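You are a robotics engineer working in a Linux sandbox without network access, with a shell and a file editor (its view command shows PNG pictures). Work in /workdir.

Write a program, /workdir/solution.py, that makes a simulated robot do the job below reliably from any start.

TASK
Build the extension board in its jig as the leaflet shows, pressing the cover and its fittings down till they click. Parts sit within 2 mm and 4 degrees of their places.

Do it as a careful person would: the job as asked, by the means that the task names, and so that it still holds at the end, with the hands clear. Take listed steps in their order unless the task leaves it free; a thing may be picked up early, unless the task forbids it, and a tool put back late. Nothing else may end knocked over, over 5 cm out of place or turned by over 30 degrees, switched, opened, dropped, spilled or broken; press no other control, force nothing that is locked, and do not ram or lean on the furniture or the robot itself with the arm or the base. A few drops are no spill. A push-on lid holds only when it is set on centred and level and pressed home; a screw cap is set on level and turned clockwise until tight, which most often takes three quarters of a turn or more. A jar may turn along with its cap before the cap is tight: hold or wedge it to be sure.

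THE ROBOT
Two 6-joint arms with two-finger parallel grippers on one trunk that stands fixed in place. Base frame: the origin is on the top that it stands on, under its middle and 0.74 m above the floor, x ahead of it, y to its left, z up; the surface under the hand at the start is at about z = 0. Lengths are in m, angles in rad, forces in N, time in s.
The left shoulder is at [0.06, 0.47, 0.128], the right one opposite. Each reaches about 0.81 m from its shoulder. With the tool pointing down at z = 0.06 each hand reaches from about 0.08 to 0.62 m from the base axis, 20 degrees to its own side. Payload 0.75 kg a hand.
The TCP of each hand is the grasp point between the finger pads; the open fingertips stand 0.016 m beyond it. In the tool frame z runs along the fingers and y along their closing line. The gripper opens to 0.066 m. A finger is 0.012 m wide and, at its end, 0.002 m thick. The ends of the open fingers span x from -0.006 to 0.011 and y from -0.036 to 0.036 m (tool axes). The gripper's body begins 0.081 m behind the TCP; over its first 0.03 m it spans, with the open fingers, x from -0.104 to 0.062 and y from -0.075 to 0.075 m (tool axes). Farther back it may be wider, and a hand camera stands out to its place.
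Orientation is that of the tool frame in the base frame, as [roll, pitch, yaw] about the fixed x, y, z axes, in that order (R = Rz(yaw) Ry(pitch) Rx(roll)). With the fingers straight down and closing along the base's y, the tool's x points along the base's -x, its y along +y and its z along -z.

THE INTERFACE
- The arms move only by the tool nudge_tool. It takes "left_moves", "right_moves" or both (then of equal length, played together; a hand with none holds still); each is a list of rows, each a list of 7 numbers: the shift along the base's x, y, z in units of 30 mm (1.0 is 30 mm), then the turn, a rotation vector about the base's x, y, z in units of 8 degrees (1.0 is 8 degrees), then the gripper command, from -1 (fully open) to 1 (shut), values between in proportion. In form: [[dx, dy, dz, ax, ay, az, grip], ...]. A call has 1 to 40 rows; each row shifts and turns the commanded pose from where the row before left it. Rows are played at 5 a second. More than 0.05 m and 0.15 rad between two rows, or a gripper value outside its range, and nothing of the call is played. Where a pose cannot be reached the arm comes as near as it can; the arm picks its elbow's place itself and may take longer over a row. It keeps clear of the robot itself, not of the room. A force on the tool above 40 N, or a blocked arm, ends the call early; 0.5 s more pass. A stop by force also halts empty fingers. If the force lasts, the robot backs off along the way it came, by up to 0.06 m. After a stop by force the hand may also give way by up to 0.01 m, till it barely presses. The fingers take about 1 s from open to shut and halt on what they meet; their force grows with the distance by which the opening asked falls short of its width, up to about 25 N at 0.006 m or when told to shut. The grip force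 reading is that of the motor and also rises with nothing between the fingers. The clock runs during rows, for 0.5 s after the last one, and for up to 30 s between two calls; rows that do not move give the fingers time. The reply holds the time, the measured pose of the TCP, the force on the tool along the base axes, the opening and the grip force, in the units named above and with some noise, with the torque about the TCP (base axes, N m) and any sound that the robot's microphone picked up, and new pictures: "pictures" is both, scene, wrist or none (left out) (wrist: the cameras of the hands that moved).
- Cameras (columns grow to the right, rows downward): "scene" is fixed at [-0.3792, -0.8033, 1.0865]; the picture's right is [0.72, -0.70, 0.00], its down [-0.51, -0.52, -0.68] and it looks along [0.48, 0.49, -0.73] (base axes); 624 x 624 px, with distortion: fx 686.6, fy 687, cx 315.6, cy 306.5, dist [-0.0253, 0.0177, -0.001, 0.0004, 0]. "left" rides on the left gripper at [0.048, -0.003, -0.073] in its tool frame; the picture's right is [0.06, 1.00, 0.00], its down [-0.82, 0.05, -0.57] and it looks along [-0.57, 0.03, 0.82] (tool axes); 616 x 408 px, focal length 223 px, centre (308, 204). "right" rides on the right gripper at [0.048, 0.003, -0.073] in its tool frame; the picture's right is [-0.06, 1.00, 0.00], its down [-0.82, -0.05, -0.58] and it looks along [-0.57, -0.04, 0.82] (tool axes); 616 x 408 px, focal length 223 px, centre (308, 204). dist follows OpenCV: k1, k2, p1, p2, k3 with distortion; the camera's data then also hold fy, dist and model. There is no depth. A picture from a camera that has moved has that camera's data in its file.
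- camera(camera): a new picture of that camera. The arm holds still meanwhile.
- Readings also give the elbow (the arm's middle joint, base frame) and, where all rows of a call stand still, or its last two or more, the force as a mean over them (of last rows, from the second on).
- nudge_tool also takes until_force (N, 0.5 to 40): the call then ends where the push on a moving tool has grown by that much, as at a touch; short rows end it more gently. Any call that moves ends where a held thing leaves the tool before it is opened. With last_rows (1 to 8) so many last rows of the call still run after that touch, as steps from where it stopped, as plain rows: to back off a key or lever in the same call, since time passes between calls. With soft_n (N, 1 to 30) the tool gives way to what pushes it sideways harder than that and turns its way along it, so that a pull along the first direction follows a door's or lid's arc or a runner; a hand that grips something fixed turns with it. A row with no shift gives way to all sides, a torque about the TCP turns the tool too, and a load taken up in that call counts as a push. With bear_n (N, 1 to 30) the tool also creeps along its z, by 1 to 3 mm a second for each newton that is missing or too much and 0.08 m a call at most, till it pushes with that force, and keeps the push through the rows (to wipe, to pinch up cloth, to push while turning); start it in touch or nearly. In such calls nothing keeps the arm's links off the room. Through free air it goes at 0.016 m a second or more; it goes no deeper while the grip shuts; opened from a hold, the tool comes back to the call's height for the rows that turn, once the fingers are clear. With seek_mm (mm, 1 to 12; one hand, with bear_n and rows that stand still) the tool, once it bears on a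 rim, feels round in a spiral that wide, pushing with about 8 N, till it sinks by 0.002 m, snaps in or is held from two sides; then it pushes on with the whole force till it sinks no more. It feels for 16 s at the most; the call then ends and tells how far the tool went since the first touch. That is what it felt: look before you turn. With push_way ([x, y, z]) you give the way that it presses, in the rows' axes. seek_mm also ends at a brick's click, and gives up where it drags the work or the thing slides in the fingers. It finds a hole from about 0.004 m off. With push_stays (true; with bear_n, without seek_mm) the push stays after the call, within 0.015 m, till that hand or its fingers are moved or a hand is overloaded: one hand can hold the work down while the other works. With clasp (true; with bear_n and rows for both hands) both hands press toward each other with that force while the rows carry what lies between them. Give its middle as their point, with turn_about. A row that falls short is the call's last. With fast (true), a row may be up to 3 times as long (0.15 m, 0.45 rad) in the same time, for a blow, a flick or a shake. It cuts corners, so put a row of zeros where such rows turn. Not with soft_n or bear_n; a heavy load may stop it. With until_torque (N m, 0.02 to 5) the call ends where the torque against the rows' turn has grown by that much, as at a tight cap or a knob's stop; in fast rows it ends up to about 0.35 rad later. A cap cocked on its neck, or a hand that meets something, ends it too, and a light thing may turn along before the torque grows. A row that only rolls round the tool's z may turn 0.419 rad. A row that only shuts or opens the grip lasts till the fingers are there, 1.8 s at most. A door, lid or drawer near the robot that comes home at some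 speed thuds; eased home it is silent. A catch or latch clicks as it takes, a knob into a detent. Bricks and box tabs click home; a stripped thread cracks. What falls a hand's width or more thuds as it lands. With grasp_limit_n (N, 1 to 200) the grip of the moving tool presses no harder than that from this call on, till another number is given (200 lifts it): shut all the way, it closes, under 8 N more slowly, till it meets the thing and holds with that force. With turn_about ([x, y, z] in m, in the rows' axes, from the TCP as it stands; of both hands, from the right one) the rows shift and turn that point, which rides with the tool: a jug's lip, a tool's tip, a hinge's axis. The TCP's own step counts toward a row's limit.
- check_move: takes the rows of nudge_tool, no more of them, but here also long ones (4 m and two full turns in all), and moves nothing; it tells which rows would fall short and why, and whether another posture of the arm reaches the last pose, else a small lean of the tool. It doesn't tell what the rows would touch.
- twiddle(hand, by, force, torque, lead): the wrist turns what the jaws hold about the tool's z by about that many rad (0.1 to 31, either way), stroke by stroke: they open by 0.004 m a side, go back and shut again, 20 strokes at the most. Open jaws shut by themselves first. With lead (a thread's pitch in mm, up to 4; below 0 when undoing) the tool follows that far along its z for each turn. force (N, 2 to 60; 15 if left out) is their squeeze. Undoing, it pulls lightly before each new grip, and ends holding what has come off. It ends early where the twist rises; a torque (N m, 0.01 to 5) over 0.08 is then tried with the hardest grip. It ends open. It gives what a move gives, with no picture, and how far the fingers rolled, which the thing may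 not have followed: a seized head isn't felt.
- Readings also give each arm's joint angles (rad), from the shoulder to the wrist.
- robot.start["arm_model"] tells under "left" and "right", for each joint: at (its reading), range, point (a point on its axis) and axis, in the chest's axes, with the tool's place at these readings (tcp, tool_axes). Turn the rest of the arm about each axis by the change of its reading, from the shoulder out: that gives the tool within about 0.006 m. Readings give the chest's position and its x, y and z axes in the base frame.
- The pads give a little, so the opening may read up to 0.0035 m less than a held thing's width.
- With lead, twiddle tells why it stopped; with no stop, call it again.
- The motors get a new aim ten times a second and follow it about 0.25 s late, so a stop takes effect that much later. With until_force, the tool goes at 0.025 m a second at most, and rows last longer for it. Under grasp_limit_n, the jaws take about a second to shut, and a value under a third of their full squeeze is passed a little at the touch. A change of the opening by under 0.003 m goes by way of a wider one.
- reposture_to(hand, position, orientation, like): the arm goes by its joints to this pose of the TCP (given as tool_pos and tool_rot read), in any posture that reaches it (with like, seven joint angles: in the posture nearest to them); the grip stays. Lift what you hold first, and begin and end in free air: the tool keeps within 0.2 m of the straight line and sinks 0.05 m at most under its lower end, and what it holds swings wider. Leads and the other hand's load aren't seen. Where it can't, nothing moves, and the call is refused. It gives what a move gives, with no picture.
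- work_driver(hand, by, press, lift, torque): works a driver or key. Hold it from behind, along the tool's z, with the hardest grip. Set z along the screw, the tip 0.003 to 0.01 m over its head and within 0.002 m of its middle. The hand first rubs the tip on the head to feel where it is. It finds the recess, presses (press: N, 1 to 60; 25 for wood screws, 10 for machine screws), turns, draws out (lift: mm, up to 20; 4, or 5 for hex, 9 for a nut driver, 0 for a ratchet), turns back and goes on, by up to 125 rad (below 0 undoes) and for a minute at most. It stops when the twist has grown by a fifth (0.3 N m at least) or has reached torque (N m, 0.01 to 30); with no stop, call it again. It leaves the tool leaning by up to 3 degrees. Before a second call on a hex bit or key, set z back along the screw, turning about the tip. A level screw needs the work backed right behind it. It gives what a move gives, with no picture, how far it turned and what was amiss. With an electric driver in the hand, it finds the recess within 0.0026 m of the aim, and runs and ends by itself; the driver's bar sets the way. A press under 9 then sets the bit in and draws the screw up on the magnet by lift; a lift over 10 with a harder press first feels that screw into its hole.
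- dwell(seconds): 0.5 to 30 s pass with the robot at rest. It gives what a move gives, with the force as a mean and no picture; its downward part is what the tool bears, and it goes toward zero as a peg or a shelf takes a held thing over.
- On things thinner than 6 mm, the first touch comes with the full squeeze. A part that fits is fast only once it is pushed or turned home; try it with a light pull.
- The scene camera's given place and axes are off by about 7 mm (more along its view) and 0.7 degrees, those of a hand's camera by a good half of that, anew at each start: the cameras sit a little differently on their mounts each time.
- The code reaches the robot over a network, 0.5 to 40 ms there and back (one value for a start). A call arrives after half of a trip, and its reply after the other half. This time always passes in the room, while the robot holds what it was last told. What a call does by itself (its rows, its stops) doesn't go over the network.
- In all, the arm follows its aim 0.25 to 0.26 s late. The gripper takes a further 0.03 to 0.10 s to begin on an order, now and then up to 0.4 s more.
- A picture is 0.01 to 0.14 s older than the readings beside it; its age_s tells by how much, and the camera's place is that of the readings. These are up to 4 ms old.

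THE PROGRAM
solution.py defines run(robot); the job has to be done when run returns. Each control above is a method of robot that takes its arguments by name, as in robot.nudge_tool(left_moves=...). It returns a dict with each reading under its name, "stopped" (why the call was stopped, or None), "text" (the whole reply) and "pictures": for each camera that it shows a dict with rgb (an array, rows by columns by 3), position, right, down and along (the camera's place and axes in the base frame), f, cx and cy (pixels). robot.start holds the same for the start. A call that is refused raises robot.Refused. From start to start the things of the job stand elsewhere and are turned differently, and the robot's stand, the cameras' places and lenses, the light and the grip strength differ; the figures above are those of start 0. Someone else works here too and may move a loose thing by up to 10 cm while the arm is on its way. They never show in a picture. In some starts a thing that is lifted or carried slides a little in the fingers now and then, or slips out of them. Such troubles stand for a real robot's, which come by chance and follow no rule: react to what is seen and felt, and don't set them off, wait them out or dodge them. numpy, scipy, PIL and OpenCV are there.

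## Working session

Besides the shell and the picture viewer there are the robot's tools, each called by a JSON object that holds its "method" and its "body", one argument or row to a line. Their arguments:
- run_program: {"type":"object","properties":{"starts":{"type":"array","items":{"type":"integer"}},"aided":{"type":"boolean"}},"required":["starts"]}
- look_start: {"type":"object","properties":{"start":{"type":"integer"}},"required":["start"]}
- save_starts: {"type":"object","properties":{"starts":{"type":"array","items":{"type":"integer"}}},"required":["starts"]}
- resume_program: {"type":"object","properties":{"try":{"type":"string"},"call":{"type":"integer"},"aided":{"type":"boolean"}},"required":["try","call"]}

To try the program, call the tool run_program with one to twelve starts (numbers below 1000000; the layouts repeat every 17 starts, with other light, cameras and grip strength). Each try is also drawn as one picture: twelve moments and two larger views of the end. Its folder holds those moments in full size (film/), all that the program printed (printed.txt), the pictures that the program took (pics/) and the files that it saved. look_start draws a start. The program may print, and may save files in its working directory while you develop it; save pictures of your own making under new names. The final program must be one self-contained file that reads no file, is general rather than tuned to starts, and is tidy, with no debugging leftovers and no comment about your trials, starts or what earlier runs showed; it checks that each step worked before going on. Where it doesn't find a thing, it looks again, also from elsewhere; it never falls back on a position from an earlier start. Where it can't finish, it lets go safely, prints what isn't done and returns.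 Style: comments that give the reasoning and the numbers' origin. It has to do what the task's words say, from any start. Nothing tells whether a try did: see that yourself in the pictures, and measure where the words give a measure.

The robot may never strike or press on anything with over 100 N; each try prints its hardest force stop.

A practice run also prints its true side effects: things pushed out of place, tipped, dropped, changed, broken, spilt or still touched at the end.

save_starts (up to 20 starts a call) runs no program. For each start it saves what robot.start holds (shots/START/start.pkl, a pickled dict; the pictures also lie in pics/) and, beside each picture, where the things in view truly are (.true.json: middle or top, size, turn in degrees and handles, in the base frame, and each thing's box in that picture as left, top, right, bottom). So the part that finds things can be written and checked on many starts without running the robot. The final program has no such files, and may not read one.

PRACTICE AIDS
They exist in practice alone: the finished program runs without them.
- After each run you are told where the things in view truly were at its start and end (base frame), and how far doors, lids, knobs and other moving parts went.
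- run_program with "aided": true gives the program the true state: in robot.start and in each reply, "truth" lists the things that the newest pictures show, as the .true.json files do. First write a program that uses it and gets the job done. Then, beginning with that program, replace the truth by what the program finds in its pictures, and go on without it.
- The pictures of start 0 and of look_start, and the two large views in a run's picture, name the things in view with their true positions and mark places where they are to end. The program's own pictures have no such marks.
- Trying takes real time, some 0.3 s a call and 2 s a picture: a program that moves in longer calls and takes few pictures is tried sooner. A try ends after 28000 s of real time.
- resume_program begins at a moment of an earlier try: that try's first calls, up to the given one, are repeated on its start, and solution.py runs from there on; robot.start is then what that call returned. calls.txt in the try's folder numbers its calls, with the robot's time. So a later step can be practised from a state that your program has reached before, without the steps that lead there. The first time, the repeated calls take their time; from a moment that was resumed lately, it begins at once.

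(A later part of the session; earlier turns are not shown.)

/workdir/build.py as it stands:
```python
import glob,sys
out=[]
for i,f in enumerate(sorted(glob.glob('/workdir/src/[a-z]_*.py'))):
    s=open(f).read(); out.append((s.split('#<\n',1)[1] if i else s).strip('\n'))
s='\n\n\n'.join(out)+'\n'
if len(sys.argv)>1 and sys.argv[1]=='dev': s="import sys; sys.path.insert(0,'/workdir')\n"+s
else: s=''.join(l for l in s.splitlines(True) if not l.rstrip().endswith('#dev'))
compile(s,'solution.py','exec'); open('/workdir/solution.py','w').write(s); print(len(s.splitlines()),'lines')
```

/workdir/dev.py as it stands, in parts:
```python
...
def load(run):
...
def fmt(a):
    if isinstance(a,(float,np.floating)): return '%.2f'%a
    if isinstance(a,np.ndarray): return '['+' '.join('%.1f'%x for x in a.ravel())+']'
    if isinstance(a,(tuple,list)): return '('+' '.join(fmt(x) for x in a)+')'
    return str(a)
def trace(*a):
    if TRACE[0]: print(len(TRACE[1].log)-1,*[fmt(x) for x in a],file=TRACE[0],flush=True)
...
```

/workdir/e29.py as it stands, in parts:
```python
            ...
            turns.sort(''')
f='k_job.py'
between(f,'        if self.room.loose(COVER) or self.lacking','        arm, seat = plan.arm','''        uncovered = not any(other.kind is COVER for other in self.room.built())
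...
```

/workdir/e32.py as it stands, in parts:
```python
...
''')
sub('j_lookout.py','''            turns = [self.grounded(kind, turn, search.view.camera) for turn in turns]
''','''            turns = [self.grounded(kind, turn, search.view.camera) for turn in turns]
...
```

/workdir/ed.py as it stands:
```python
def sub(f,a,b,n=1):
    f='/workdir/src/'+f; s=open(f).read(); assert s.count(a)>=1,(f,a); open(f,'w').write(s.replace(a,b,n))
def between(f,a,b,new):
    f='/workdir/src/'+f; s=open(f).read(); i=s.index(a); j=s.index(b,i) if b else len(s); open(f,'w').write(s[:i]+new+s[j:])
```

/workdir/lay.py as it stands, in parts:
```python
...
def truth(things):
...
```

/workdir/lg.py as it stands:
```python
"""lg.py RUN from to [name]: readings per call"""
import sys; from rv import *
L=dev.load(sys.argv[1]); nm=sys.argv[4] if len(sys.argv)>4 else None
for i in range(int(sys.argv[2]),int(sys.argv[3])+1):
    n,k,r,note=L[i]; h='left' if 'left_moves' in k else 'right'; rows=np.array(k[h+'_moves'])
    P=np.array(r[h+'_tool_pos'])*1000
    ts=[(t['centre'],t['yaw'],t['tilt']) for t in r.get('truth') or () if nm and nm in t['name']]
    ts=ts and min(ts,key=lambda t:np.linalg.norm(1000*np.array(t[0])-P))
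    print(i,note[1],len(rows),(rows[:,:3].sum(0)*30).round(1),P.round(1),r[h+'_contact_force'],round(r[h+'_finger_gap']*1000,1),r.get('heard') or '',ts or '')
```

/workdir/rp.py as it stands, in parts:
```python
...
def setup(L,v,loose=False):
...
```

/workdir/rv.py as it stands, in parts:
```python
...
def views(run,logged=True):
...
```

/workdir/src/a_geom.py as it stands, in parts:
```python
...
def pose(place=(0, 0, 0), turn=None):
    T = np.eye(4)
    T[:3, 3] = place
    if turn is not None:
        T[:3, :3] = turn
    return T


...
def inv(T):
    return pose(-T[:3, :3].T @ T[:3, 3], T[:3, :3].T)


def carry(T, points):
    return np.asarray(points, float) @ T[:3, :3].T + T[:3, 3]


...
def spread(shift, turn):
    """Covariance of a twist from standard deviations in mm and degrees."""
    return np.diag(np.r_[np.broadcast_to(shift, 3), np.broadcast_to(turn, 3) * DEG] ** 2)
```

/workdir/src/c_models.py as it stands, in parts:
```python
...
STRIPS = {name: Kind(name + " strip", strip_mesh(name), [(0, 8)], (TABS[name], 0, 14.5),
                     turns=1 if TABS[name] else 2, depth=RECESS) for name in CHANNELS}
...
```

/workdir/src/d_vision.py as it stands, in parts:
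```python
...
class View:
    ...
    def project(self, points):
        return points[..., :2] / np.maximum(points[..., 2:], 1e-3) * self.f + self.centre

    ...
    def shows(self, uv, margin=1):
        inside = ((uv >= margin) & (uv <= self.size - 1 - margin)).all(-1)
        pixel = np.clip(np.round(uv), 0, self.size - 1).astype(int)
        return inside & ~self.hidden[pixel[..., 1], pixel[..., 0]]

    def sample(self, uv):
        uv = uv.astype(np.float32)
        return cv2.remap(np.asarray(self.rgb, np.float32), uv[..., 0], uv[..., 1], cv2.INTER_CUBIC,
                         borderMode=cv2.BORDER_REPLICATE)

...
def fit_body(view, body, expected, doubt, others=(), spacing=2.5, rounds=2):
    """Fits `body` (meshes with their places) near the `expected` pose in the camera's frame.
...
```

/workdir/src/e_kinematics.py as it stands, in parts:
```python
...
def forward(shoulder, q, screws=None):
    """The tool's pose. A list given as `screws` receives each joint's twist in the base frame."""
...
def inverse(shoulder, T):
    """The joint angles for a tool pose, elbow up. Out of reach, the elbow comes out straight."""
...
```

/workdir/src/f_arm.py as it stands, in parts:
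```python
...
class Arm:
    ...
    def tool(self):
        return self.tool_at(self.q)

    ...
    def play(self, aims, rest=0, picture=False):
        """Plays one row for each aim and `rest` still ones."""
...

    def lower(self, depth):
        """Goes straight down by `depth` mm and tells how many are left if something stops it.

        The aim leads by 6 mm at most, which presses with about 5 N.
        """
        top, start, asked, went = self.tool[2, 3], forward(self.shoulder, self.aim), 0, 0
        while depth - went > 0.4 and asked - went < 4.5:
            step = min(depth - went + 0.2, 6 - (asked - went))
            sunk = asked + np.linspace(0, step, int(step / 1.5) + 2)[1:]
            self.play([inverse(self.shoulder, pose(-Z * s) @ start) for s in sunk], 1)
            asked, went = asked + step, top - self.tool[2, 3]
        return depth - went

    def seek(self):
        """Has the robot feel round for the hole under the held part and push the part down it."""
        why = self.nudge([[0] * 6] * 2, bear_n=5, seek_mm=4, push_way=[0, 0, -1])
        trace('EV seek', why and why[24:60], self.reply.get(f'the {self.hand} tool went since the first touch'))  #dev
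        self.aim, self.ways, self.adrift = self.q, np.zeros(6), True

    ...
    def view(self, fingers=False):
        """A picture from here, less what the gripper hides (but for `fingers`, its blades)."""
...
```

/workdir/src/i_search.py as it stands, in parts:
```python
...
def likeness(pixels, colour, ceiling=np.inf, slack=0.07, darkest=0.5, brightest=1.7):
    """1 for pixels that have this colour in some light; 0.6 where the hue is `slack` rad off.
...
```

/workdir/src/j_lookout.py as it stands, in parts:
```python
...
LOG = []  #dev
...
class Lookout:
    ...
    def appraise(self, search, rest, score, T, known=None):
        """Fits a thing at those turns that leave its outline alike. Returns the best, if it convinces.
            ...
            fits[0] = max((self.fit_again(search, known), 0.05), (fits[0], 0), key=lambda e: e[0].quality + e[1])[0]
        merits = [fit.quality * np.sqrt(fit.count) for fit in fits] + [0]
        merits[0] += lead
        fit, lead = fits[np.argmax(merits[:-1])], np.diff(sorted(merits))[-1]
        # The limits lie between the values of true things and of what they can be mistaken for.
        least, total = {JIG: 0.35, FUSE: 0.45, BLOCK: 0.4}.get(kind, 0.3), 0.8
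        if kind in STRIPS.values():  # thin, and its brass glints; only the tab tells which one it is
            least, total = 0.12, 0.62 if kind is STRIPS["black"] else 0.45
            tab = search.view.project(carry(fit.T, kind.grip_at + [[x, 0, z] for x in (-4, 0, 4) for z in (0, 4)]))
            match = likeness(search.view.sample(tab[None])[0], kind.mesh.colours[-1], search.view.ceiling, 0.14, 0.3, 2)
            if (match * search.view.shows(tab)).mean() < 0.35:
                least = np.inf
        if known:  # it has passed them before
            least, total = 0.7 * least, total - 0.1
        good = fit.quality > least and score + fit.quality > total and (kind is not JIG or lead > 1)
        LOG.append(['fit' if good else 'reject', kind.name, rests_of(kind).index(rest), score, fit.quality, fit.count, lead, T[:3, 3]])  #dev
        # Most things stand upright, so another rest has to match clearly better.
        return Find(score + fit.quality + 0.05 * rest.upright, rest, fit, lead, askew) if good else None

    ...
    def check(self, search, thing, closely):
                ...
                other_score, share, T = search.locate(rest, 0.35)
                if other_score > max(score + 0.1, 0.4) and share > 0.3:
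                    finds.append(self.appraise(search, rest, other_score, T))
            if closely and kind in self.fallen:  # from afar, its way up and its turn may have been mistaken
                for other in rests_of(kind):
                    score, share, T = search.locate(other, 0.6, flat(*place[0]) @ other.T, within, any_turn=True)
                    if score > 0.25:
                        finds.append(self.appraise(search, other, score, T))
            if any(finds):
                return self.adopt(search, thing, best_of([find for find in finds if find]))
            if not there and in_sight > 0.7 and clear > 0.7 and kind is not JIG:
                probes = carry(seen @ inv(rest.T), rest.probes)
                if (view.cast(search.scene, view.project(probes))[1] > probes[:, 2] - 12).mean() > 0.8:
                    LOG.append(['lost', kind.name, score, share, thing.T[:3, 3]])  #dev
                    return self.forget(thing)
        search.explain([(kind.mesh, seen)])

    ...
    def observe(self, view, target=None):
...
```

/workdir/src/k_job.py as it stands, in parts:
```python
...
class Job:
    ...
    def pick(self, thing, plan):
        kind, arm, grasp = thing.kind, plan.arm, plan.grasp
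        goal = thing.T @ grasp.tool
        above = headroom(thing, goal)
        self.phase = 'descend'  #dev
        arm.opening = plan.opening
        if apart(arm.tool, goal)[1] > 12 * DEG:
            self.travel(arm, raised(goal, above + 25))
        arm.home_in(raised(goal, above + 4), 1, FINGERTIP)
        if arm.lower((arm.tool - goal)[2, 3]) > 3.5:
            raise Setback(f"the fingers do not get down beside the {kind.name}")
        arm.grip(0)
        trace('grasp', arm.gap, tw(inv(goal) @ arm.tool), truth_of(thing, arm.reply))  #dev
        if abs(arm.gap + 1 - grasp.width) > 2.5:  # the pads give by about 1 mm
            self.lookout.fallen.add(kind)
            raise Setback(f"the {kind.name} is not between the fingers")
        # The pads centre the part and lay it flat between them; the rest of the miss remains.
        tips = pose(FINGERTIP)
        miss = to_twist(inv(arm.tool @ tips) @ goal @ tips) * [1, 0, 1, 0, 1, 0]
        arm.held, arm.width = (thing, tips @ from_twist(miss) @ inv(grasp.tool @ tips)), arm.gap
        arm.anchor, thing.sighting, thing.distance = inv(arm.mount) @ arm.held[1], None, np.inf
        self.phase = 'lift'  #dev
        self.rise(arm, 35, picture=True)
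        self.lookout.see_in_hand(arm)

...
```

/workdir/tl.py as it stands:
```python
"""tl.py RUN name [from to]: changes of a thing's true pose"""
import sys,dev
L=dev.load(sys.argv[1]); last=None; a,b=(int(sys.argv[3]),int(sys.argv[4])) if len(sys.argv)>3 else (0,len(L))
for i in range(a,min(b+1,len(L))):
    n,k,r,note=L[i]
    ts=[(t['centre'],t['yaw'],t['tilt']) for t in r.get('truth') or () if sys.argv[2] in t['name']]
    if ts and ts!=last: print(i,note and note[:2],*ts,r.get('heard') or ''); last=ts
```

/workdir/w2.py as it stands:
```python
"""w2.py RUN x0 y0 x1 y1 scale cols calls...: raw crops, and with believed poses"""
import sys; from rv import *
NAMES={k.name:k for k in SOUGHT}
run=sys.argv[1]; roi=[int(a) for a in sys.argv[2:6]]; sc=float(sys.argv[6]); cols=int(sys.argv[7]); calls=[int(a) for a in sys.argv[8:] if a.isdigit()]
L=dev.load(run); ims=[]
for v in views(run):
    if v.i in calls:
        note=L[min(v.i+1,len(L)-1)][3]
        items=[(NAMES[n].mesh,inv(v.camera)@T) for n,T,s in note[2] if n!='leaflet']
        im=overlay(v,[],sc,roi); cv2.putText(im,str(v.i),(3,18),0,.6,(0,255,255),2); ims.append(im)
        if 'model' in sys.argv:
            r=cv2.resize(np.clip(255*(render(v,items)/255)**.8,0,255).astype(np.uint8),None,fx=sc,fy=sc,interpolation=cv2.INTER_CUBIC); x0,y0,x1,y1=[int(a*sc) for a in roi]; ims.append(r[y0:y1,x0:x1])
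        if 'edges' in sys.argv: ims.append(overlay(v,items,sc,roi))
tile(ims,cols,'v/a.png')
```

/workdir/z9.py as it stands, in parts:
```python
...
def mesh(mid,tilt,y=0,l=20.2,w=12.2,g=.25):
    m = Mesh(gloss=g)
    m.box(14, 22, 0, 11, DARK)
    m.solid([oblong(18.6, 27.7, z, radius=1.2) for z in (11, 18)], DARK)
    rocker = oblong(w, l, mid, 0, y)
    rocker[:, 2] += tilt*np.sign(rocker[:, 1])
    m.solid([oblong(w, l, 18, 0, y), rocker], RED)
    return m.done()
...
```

```bash
cd /workdir && export OMP_NUM_THREADS=1; awk '$1>=112 && $1<=142' runs/028_start26/trace.txt | grep -v "^[0-9]* \(home\|reg\|board\)" | grep "black\|EV\|grasp" | cut -c1-150; python tl.py 028_start26 "black contact" 110 145;  awk '$1>=190 && $1<=203' runs/028_start26/trace.txt | grep "cover\|EV\|grasp\|home" | cut -c1-150; python tl.py 028_start26 "blue cover" 185 206; python w2.py 028_start26 0 0 616 408 1 2 123 127 133 134 
```

```text
112 fit black strip 0 0.52 0.49 393 39.28 [198.5 -280.5 5.0]
112 plan black strip right -0.64 24 [198.4 -280.4 5.0] [-42.0 0.0 -30.0 -0.0 -0.0 -180.0] [216.8 -6.9 14.0]
113 fit black strip 0 0.49 0.46 506 49.58 [198.4 -280.2 5.0]
113 plan black strip right -0.64 24 [198.2 -280.3 5.0] [-42.0 0.0 -30.0 -0.0 -0.0 -180.0] [216.8 -6.9 14.0]
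119 grasp 7.10 [0.3 0.6 1.8 -0.1 0.1 -0.0] [0.8 1.3 0.5 0.0 0.0 0.0]
121 EV setback black strip lift the right arm was stopped in row 6 (right hand): the held thing left the tool; the commanded pose is now the measured 
121 == black strip 222.60
123 EV adrift [0.5 -4.3 -1.7 -3.2 6.1 -0.9]
124 fit black strip 0 0.51 0.46 494 10.28 [197.9 -280.5 5.0]
124 new black strip 0 1.02 [198.6 -281.0 5.1]
127 reject black strip 0 0.39 0.40 634 20.29 [199.1 -280.8 5.0]
127 reject black strip 0 0.39 0.36 633 9.17 [199.4 -279.0 5.0]
127 lost black strip -0.26 0.93 [198.7 -281.0 5.1]
127 reject black strip 0 0.40 0.39 637 9.77 [198.8 -280.0 5.0]
127 EV setback black strip side the black strip is not where it was
127 == black strip 222.60
130 fit black strip 0 0.50 0.45 463 9.77 [198.1 -280.7 5.0]
130 new black strip 0 1.01 [198.9 -281.0 4.3]
131 fit black strip 0 0.41 0.37 654 19.12 [198.5 -281.2 5.0]
131 fit black strip 0 0.42 0.37 658 9.57 [199.0 -280.1 5.0]
131 plan black strip right 0.60 24 [198.3 -280.4 5.6] [-50.0 0.0 -30.0 0.0 0.0 0.0] [216.5 -7.8 14.0]
133 fit black strip 0 0.52 0.41 303 16.71 [197.6 -281.1 5.0]
133 fit black strip 0 0.50 0.41 301 7.10 [197.9 -281.2 5.0]
133 plan black strip right -0.39 24 [198.6 -280.3 5.6] [-50.0 0.0 -30.0 0.0 0.0 0.0] [216.5 -7.8 14.0]
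134 lost black strip -0.46 0.92 [198.6 -280.3 5.6]
134 EV setback black strip close the black strip is not where it was
134 == black strip 222.60
137 fit black strip 0 0.48 0.44 488 9.74 [198.0 -279.6 5.0]
137 new black strip 0 0.97 [198.6 -280.6 4.8]
138 reject black strip 0 0.24 0.38 620 19.26 [199.1 -280.5 5.0]
138 plan black strip right 0.78 24 [198.6 -280.7 4.8] [-42.0 0.0 -30.0 -0.0 -0.0 -180.0] [216.5 -7.9 14.0]
139 fit black strip 0 0.51 0.49 550 21.28 [198.0 -281.4 5.0]
139 fit black strip 0 0.49 0.49 465 10.46 [198.3 -281.3 5.0]
139 plan black strip right -0.24 24 [198.3 -280.8 5.6] [-42.0 0.0 -30.0 -0.0 -0.0 -180.0] [216.6 -7.9 14.0]
140 fit black strip 0 0.46 0.46 504 31.63 [198.2 -280.8 5.0]
140 fit black strip 0 0.44 0.45 510 10.22 [197.3 -280.1 5.0]
140 plan black strip right -0.24 24 [198.0 -281.0 5.9] [-42.0 0.0 -30.0 -0.0 -0.0 -180.0] [216.6 -7.9 14.0]
110 ('green strip', 'verify') ([0.2, -0.279, 0.017], -89.0, 0) 
119 ('black strip', 'descend') ([0.199, -0.279, 0.017], -89.0, 0) 
145 ('black strip', 'descend') ([0.198, -0.279, 0.017], -89.0, 1) 
190 plan cover right 0.30 66 [324.6 20.3 0.0] [4.0 0.0 -26.5 -0.0 -0.0 -180.0] [200.7 22.7 22.4]
192 fit cover 0 0.88 0.61 796 53.43 [325.2 19.7 0.0]
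192 plan cover right -0.70 66 [325.7 19.7 0.0] [4.0 0.0 -26.5 -0.0 -0.0 -180.0] [200.3 23.7 22.0]
193 fit cover 0 0.81 0.53 949 60.76 [325.3 18.1 0.0]
193 plan cover right -0.70 66 [325.7 20.1 0.0] [4.0 0.0 -26.5 -0.0 -0.0 -180.0] [200.8 24.2 22.0]
194 home [-1.2 -0.1 -0.1] 0.09
195 home [0.9 1.0 2.8] 0.36
196 home [0.2 -0.1 2.4] 0.25
199 EV setback cover descend the fingers do not get down beside the cover
199 == cover 566.10
201 fit cover 0 0.82 0.58 843 67.95 [325.8 19.4 0.0]
185 ('terminal block', 'verify') ([0.325, 0.022, 0.014], 93.0, 0) 
```

View /workdir/v/a.png

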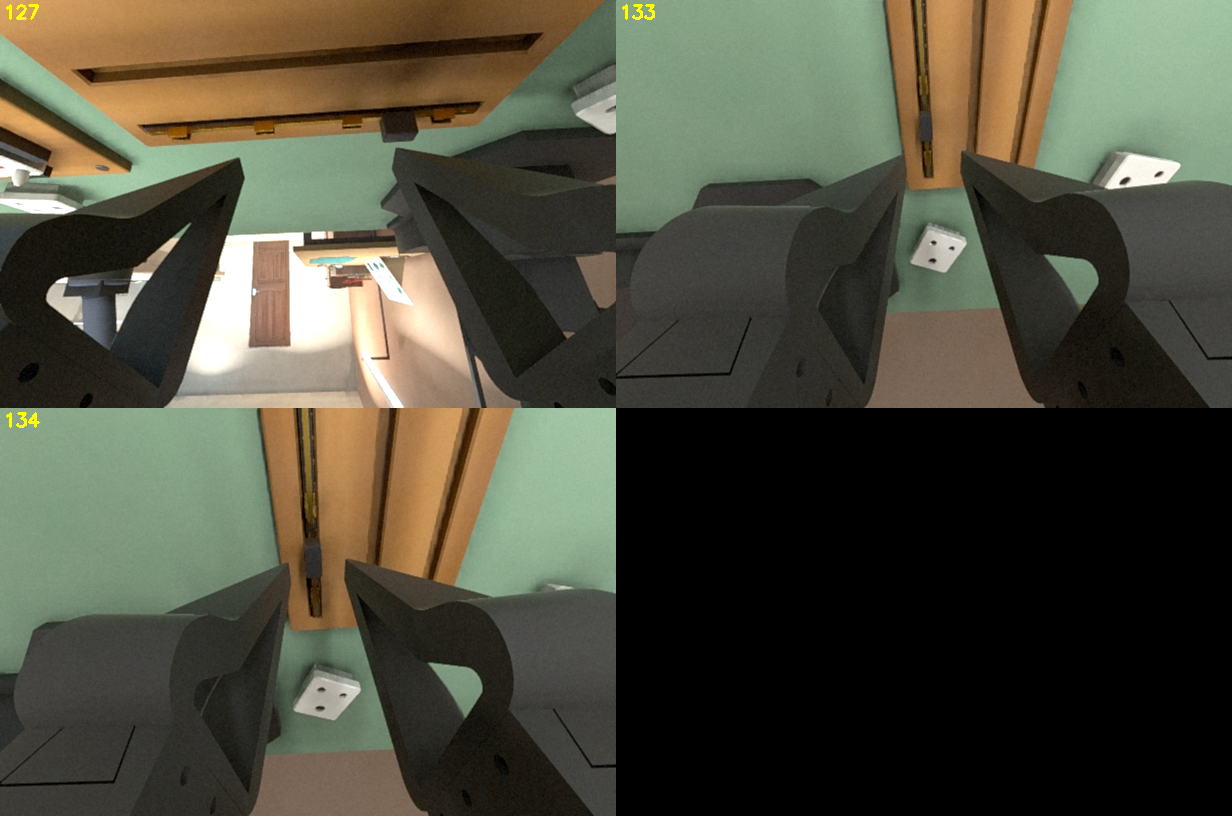

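```bash
cd /workdir && export OMP_NUM_THREADS=1; cat > z17.py <<'E'
import sys,glob; from rp import *
rows=[]
for d in sorted(glob.glob('runs/028*'))+['runs/027_start%d'%s for s in(29,30,34,35,38,40)]:
    run=d[5:]; L=dev.load(run)
    for v in views(run):
        if not v.note or v.note[1] not in('hover','close','verify','side','hunt','explore','jig') or v.i+1>=len(L) or v.i<12 or v.note[0] in('socket','switch','pilot lens','fuse holder'): continue
        note=L[v.i+1][3]; tr={kk:T for kk,T in truth(v.reply['truth'])}
        for n,T,s in note[2]:
            k=NAMES[n]
            if k not in STRIPS.values() or k not in tr or np.linalg.norm((T-tr[k])[:2,3])>8: continue
            seen=inv(v.camera)@T
            if np.linalg.norm(seen[:3,3])>330 or not v.shows(v.project(carry(seen,k.grip_at)),6): continue
            f=fit_body(v,k.body,seen,spread((2,2,.5),(.5,.3,.5)),[(NAMES[m].mesh,inv(v.camera)@TT) for m,TT,_ in note[2] if m in('shell','strip stand')])
            if f.quality<.25: continue
            tab=v.project(carry(f.T,k.grip_at+[[x,0,z] for x in(-4,0,4) for z in(0,4)])); px=v.sample(tab[None])[0]
            m=(likeness(px,k.mesh.colours[-1],v.ceiling,0.14,0.3,2)*v.shows(tab)).mean()
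            rows.append((n,run,v.i,m,np.median(px,0)))
pickle.dump(rows,open('v/tabs.pkl','wb'))
for n in('red','green','black'):
    S=sorted([r for r in rows if n in r[0]],key=lambda r:r[3]); print(n,len(S),np.percentile([r[3] for r in S],[5,25,50]).round(2),np.median([r[4] for r in S],0).round())
    print('  ',' '.join('%s/%d %.2f %s'%(r[1][-2:],r[2],r[3],r[4].round().astype(int).tolist()) for r in S[:8]))
E
python z17.py
```

```text
red 142 [0.36 0.6  0.68] [117.  42.  35.]
   36/143 0.28 [73, 165, 250] 31/146 0.29 [75, 153, 238] 40/158 0.31 [83, 141, 212] 26/190 0.31 [135, 49, 43] 41/144 0.33 [79, 157, 237] 35/151 0.33 [76, 65, 95] 40/72 0.36 [125, 54, 45] 29/83 0.36 [126, 47, 40]
green 137 [0.22 0.54 0.76] [41. 81. 45.]
   37/150 0.00 [73, 160, 232] 35/151 0.01 [82, 164, 204] 34/162 0.01 [83, 161, 196] 29/148 0.05 [65, 149, 217] 31/81 0.17 [39, 49, 34] 31/121 0.19 [38, 48, 31] 31/120 0.21 [37, 50, 31] 31/122 0.22 [38, 50, 34]
black 119 [0.66 0.93 0.97] [37. 36. 34.]
   26/138 0.33 [24, 18, 10] 26/131 0.36 [22, 16, 10] 41/39 0.41 [19, 24, 18] 32/139 0.45 [33, 31, 26] 26/85 0.52 [28, 24, 15] 33/131 0.62 [33, 32, 27] 36/125 0.66 [56, 55, 52] 41/60 0.76 [30, 34, 29]
```

```bash
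cd /workdir && export OMP_NUM_THREADS=1; python lg.py 028_start26 193 212 "blue cover"; awk '$1>=200 && $1<=212' runs/028_start26/trace.txt | grep "cover\|EV\|grasp\|home" | cut -c1-150
```

```text
193 close 12 [ 31.5 -14.5 -94.8] [324.1  21.4  51.2] [-0.8, -0.1, 2.2] 65.6  ([0.325, 0.022, 0.014], 93.0, 0)
194 descend 8 [-4.4  2.4 -3.9] [324.9  20.9  47.6] [1.0, 2.1, 2.2] 65.6  ([0.325, 0.022, 0.014], 93.0, 0)
195 descend 8 [-0.8 -0.1 -0.1] [323.   19.8  44.7] [1.4, 0.4, 1.5] 65.6  ([0.325, 0.022, 0.014], 93.0, 0)
196 descend 8 [0.4 0.5 1.6] [323.6  20.8  45.1] [4.0, 4.4, 1.6] 65.6  ([0.325, 0.022, 0.014], 93.0, 0)
197 descend 6 [ 0. -0. -6.] [323.4  20.3  39.7] [2.0, 3.7, 1.5] 65.6  ([0.325, 0.022, 0.014], 93.0, 0)
198 descend 5 [ 0.  -0.  -5.4] [323.3  20.9  36.2] [1.4, 2.3, 2.9] 65.6  ([0.325, 0.022, 0.014], 93.0, 0)
199 descend 4 [ 0.   0.  -3.5] [323.4  21.5  34.9] [1.8, 0.5, 3.3] 65.6  ([0.325, 0.022, 0.014], 93.0, 0)
200 recover 6 [ 1.4  3.6 63.5] [323.4  21.4  77. ] [1.2, 0.0, -4.0] 65.6  ([0.325, 0.022, 0.014], 93.0, 0)
201 recover 1 [0. 0. 0.] [323.4  21.6  77.4] [0.0, 0.5, -3.6] 65.6  ([0.325, 0.022, 0.014], 93.0, 0)
202 verify 35 [-130.4   77.4  -25.6] [194.2 102.1  72.8] [1.1, 1.7, 3.3] 65.6  ([0.325, 0.022, 0.014], 93.0, 0)
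203 verify 32 [  25.4 -105.1   -3.7] [217.   -1.3  68.5] [0.6, 1.0, 3.1] 65.6  ([0.325, 0.022, 0.014], 93.0, 0)
204 verify 5 [-15.7  -2.1  12.4] [200.5  -5.5  68.8] [6.4, 11.0, -1.2] 65.6  ([0.325, 0.022, 0.014], 93.0, 0)
205 verify 4 [33.5  0.6 -8.1] [233.3  -5.9  70. ] [-5.9, -9.9, -0.2] 65.6  ([0.325, 0.022, 0.014], 93.0, 0)
206 hover 30 [  56.4 -477.1  124.9] [ 293.2 -477.5  201.3] [4.7, 0.3, 2.4] 65.6  ([0.325, 0.022, 0.014], 93.0, 0)
207 hover 29 [  31.2 -508.   -53.7] [316.8 -15.6 138.1] [-6.9, 15.3, -3.2] 66.0  ([0.325, 0.022, 0.014], 93.0, 0)
208 close 12 [ 13.1  42.2 -81.8] [329.6  25.7  49.1] [6.2, -11.2, -1.0] 66.0  ([0.325, 0.022, 0.014], 93.0, 0)
209 descend 8 [ -2.8   1.7 -17.3] [327.2  26.3  44.3] [0.6, -3.4, 2.0] 66.0  ([0.325, 0.022, 0.014], 93.0, 0)
210 descend 6 [ 0.  0. -6.] [327.   26.6  40.8] [-0.1, -1.3, 2.4] 66.0  ([0.325, 0.022, 0.014], 93.0, 0)
211 descend 4 [-0.  -0.  -3.5] [327.4  26.   36.7] [0.5, -1.0, 2.9] 66.0  ([0.325, 0.022, 0.014], 93.0, 0)
212 descend 4 [ 0.   0.  -4.1] [327.2  26.2  32. ] [0.5, -2.3, 2.3] 66.0  ([0.325, 0.022, 0.014], 93.0, 0)
201 fit cover 0 0.82 0.58 843 67.95 [325.8 19.4 0.0]
205 plan cover left 0.33 66 [325.9 20.1 0.0] [-4.0 0.0 -26.5 0.0 0.0 0.0] [200.8 24.4 22.2]
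207 fit cover 0 0.88 0.61 746 77.76 [326.2 20.6 0.0]
207 plan cover left -0.67 66 [326.7 19.1 0.0] [-4.0 0.0 -26.5 0.0 0.0 0.0] [201.6 24.4 22.0]
208 fit cover 0 0.75 0.44 1103 83.83 [326.8 19.8 0.0]
208 plan cover left -0.67 66 [325.7 19.5 0.0] [-4.0 0.0 -26.5 0.0 0.0 0.0] [201.2 24.0 22.6]
209 home [-0.3 -0.1 0.6] 0.13
```

```bash
cd /workdir && export OMP_NUM_THREADS=1; cat > e33.py <<'E'
from ed import *
f='j_lookout.py'
between(f,'            tab = search.view.project','        if known:  # it has passed','''            tab = search.view.project(carry(fit.T, kind.grip_at + [[x, 0, z] for x in (-4, 0, 4) for z in (0, 4, 8)]))
            match = likeness(search.view.sample(tab[None])[0], kind.mesh.colours[-1], search.view.ceiling, 0.14, 0.3, 2)
            if np.sort(match * search.view.shows(tab))[4:].mean() < 0.35:  # its sides mirror what is round it
                least = np.inf
''')
sub(f,'''            if any(finds):
                return self.adopt''','''            if not there and not any(finds):  # the edges may show what the colours do not
                finds.append(self.appraise(search, rest, 0.2, thing.T, thing))
            if any(finds):
                return self.adopt''')
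f='f_arm.py'
between(f,'    def lower(','    def seek','''    def lower(self, depth, lead=6):
        """Goes straight down by `depth` mm and tells how many are left if something stops it.

        The aim leads by `lead` mm at most, and presses with a little under 1 N for each.
        """
        top, start, asked, went = self.tool[2, 3], forward(self.shoulder, self.aim), 0, 0
        while depth - went > 0.4 and asked - went < lead - 1.5:
            step = min(depth - went + 0.2, lead - (asked - went))
            sunk = asked + np.linspace(0, step, int(step / 1.5) + 2)[1:]
            self.play([inverse(self.shoulder, pose(-Z * s) @ start) for s in sunk], 1)
            asked, went = asked + step, top - self.tool[2, 3]
        return depth - went

''')
sub('k_job.py','arm.lower((arm.tool - goal)[2, 3]) > 3.5','arm.lower((arm.tool - goal)[2, 3], 8) > 3.5')
E
python e33.py; python build.py dev; cat > z18.py <<'E'
"""replay known-thing checks: does any present thing get lost, or any absent one kept?"""
import sys,glob; from rp import *
for run in sys.argv[1:]:
    L=dev.load(run)
    calls=[int(l.split()[0]) for l in open(f'runs/{run}/trace.txt') if ' lost ' in l and 'overlap' not in l]
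    for v in views(run):
        if v.i in calls and v.i>12:
            lo=setup([None]*v.i+[L[v.i]],v,True); got=[]; J.trace=lambda *e:got.append(e); LOG.clear()
            if not lo.tied: continue
            lo.observe(v); names=[' '.join(l.split('[')[0].split()[2:-2]) for l in open(f'runs/{run}/trace.txt') if l.startswith(f'{v.i} lost ')]
            print(run,v.i,[dev.fmt(e) for e in got if e[1] in names])
E
python z18.py 028_start{26,33,37,39,41} 027_start{26,29,30,34,35,38,40} | cut -c1-330
```

```text
2307 lines
028_start26 127 ['(fit black strip 0 0.39 0.38 633 9.52 [198.6 -281.2 4.8])']
028_start26 134 ['(reject black strip 0 0.20 0.29 425 5.88 [198.6 -280.3 5.6])', '(lost black strip 0.11 0.54 [198.6 -280.3 5.6])']
028_start33 68 ['(fit black strip 0 0.20 0.36 328 6.60 [312.2 -293.5 5.0])']
028_start37 14 ['(fit red strip 0 0.28 0.19 175 2.55 [323.6 -282.4 3.7])']
028_start39 13 ['(fit green strip 0 0.21 0.43 61 3.39 [368.9 -375.2 5.0])', '(reject green strip 0 0.29 0.37 334 6.77 [430.0 -517.9 0.0])']
028_start39 295 ['(reject pilot lens 0 0.20 0.00 28 0.01 [522.9 341.2 0.0])', '(lost pilot lens -0.60 1.00 [522.9 341.2 0.0])']
028_start41 187 ['(reject socket 0 0.20 0.00 182 0.00 [57.2 -320.5 -0.0])', '(lost socket -0.60 1.00 [57.2 -320.5 -0.0])', '(reject socket 0 0.47 0.18 131 0.37 [4.1 -320.9 0.0])']
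027_start30 360 ['(reject fuse holder 0 0.20 0.03 44 0.22 [375.2 466.4 0.0])', '(lost fuse holder -0.59 1.00 [375.2 466.4 0.0])']
027_start34 23 ['(fit cover 0 0.20 0.66 337 3.92 [372.4 -32.9 0.0])']
027_start38 109 ['(reject terminal block 0 0.20 0.00 160 0.06 [294.0 138.3 0.0])', '(lost terminal block -0.60 1.00 [294.0 138.3 0.0])', '(fit terminal block 0 0.84 0.61 195 8.52 [240.7 155.9 0.0])', '(new terminal block 0 1.50 [240.4 155.3 0.1])']
```

```bash
cd /workdir && sed -i 's/self.appraise(search, rest, 0.2, thing.T, thing)/self.appraise(search, rest, 0.25, thing.T, thing)/' src/j_lookout.py && python build.py dev; du -sh runs; df -h . | tail -1
```

```text
2307 lines
4.3G	runs
/dev/vda        252G  6.5G   75G   8% /
```

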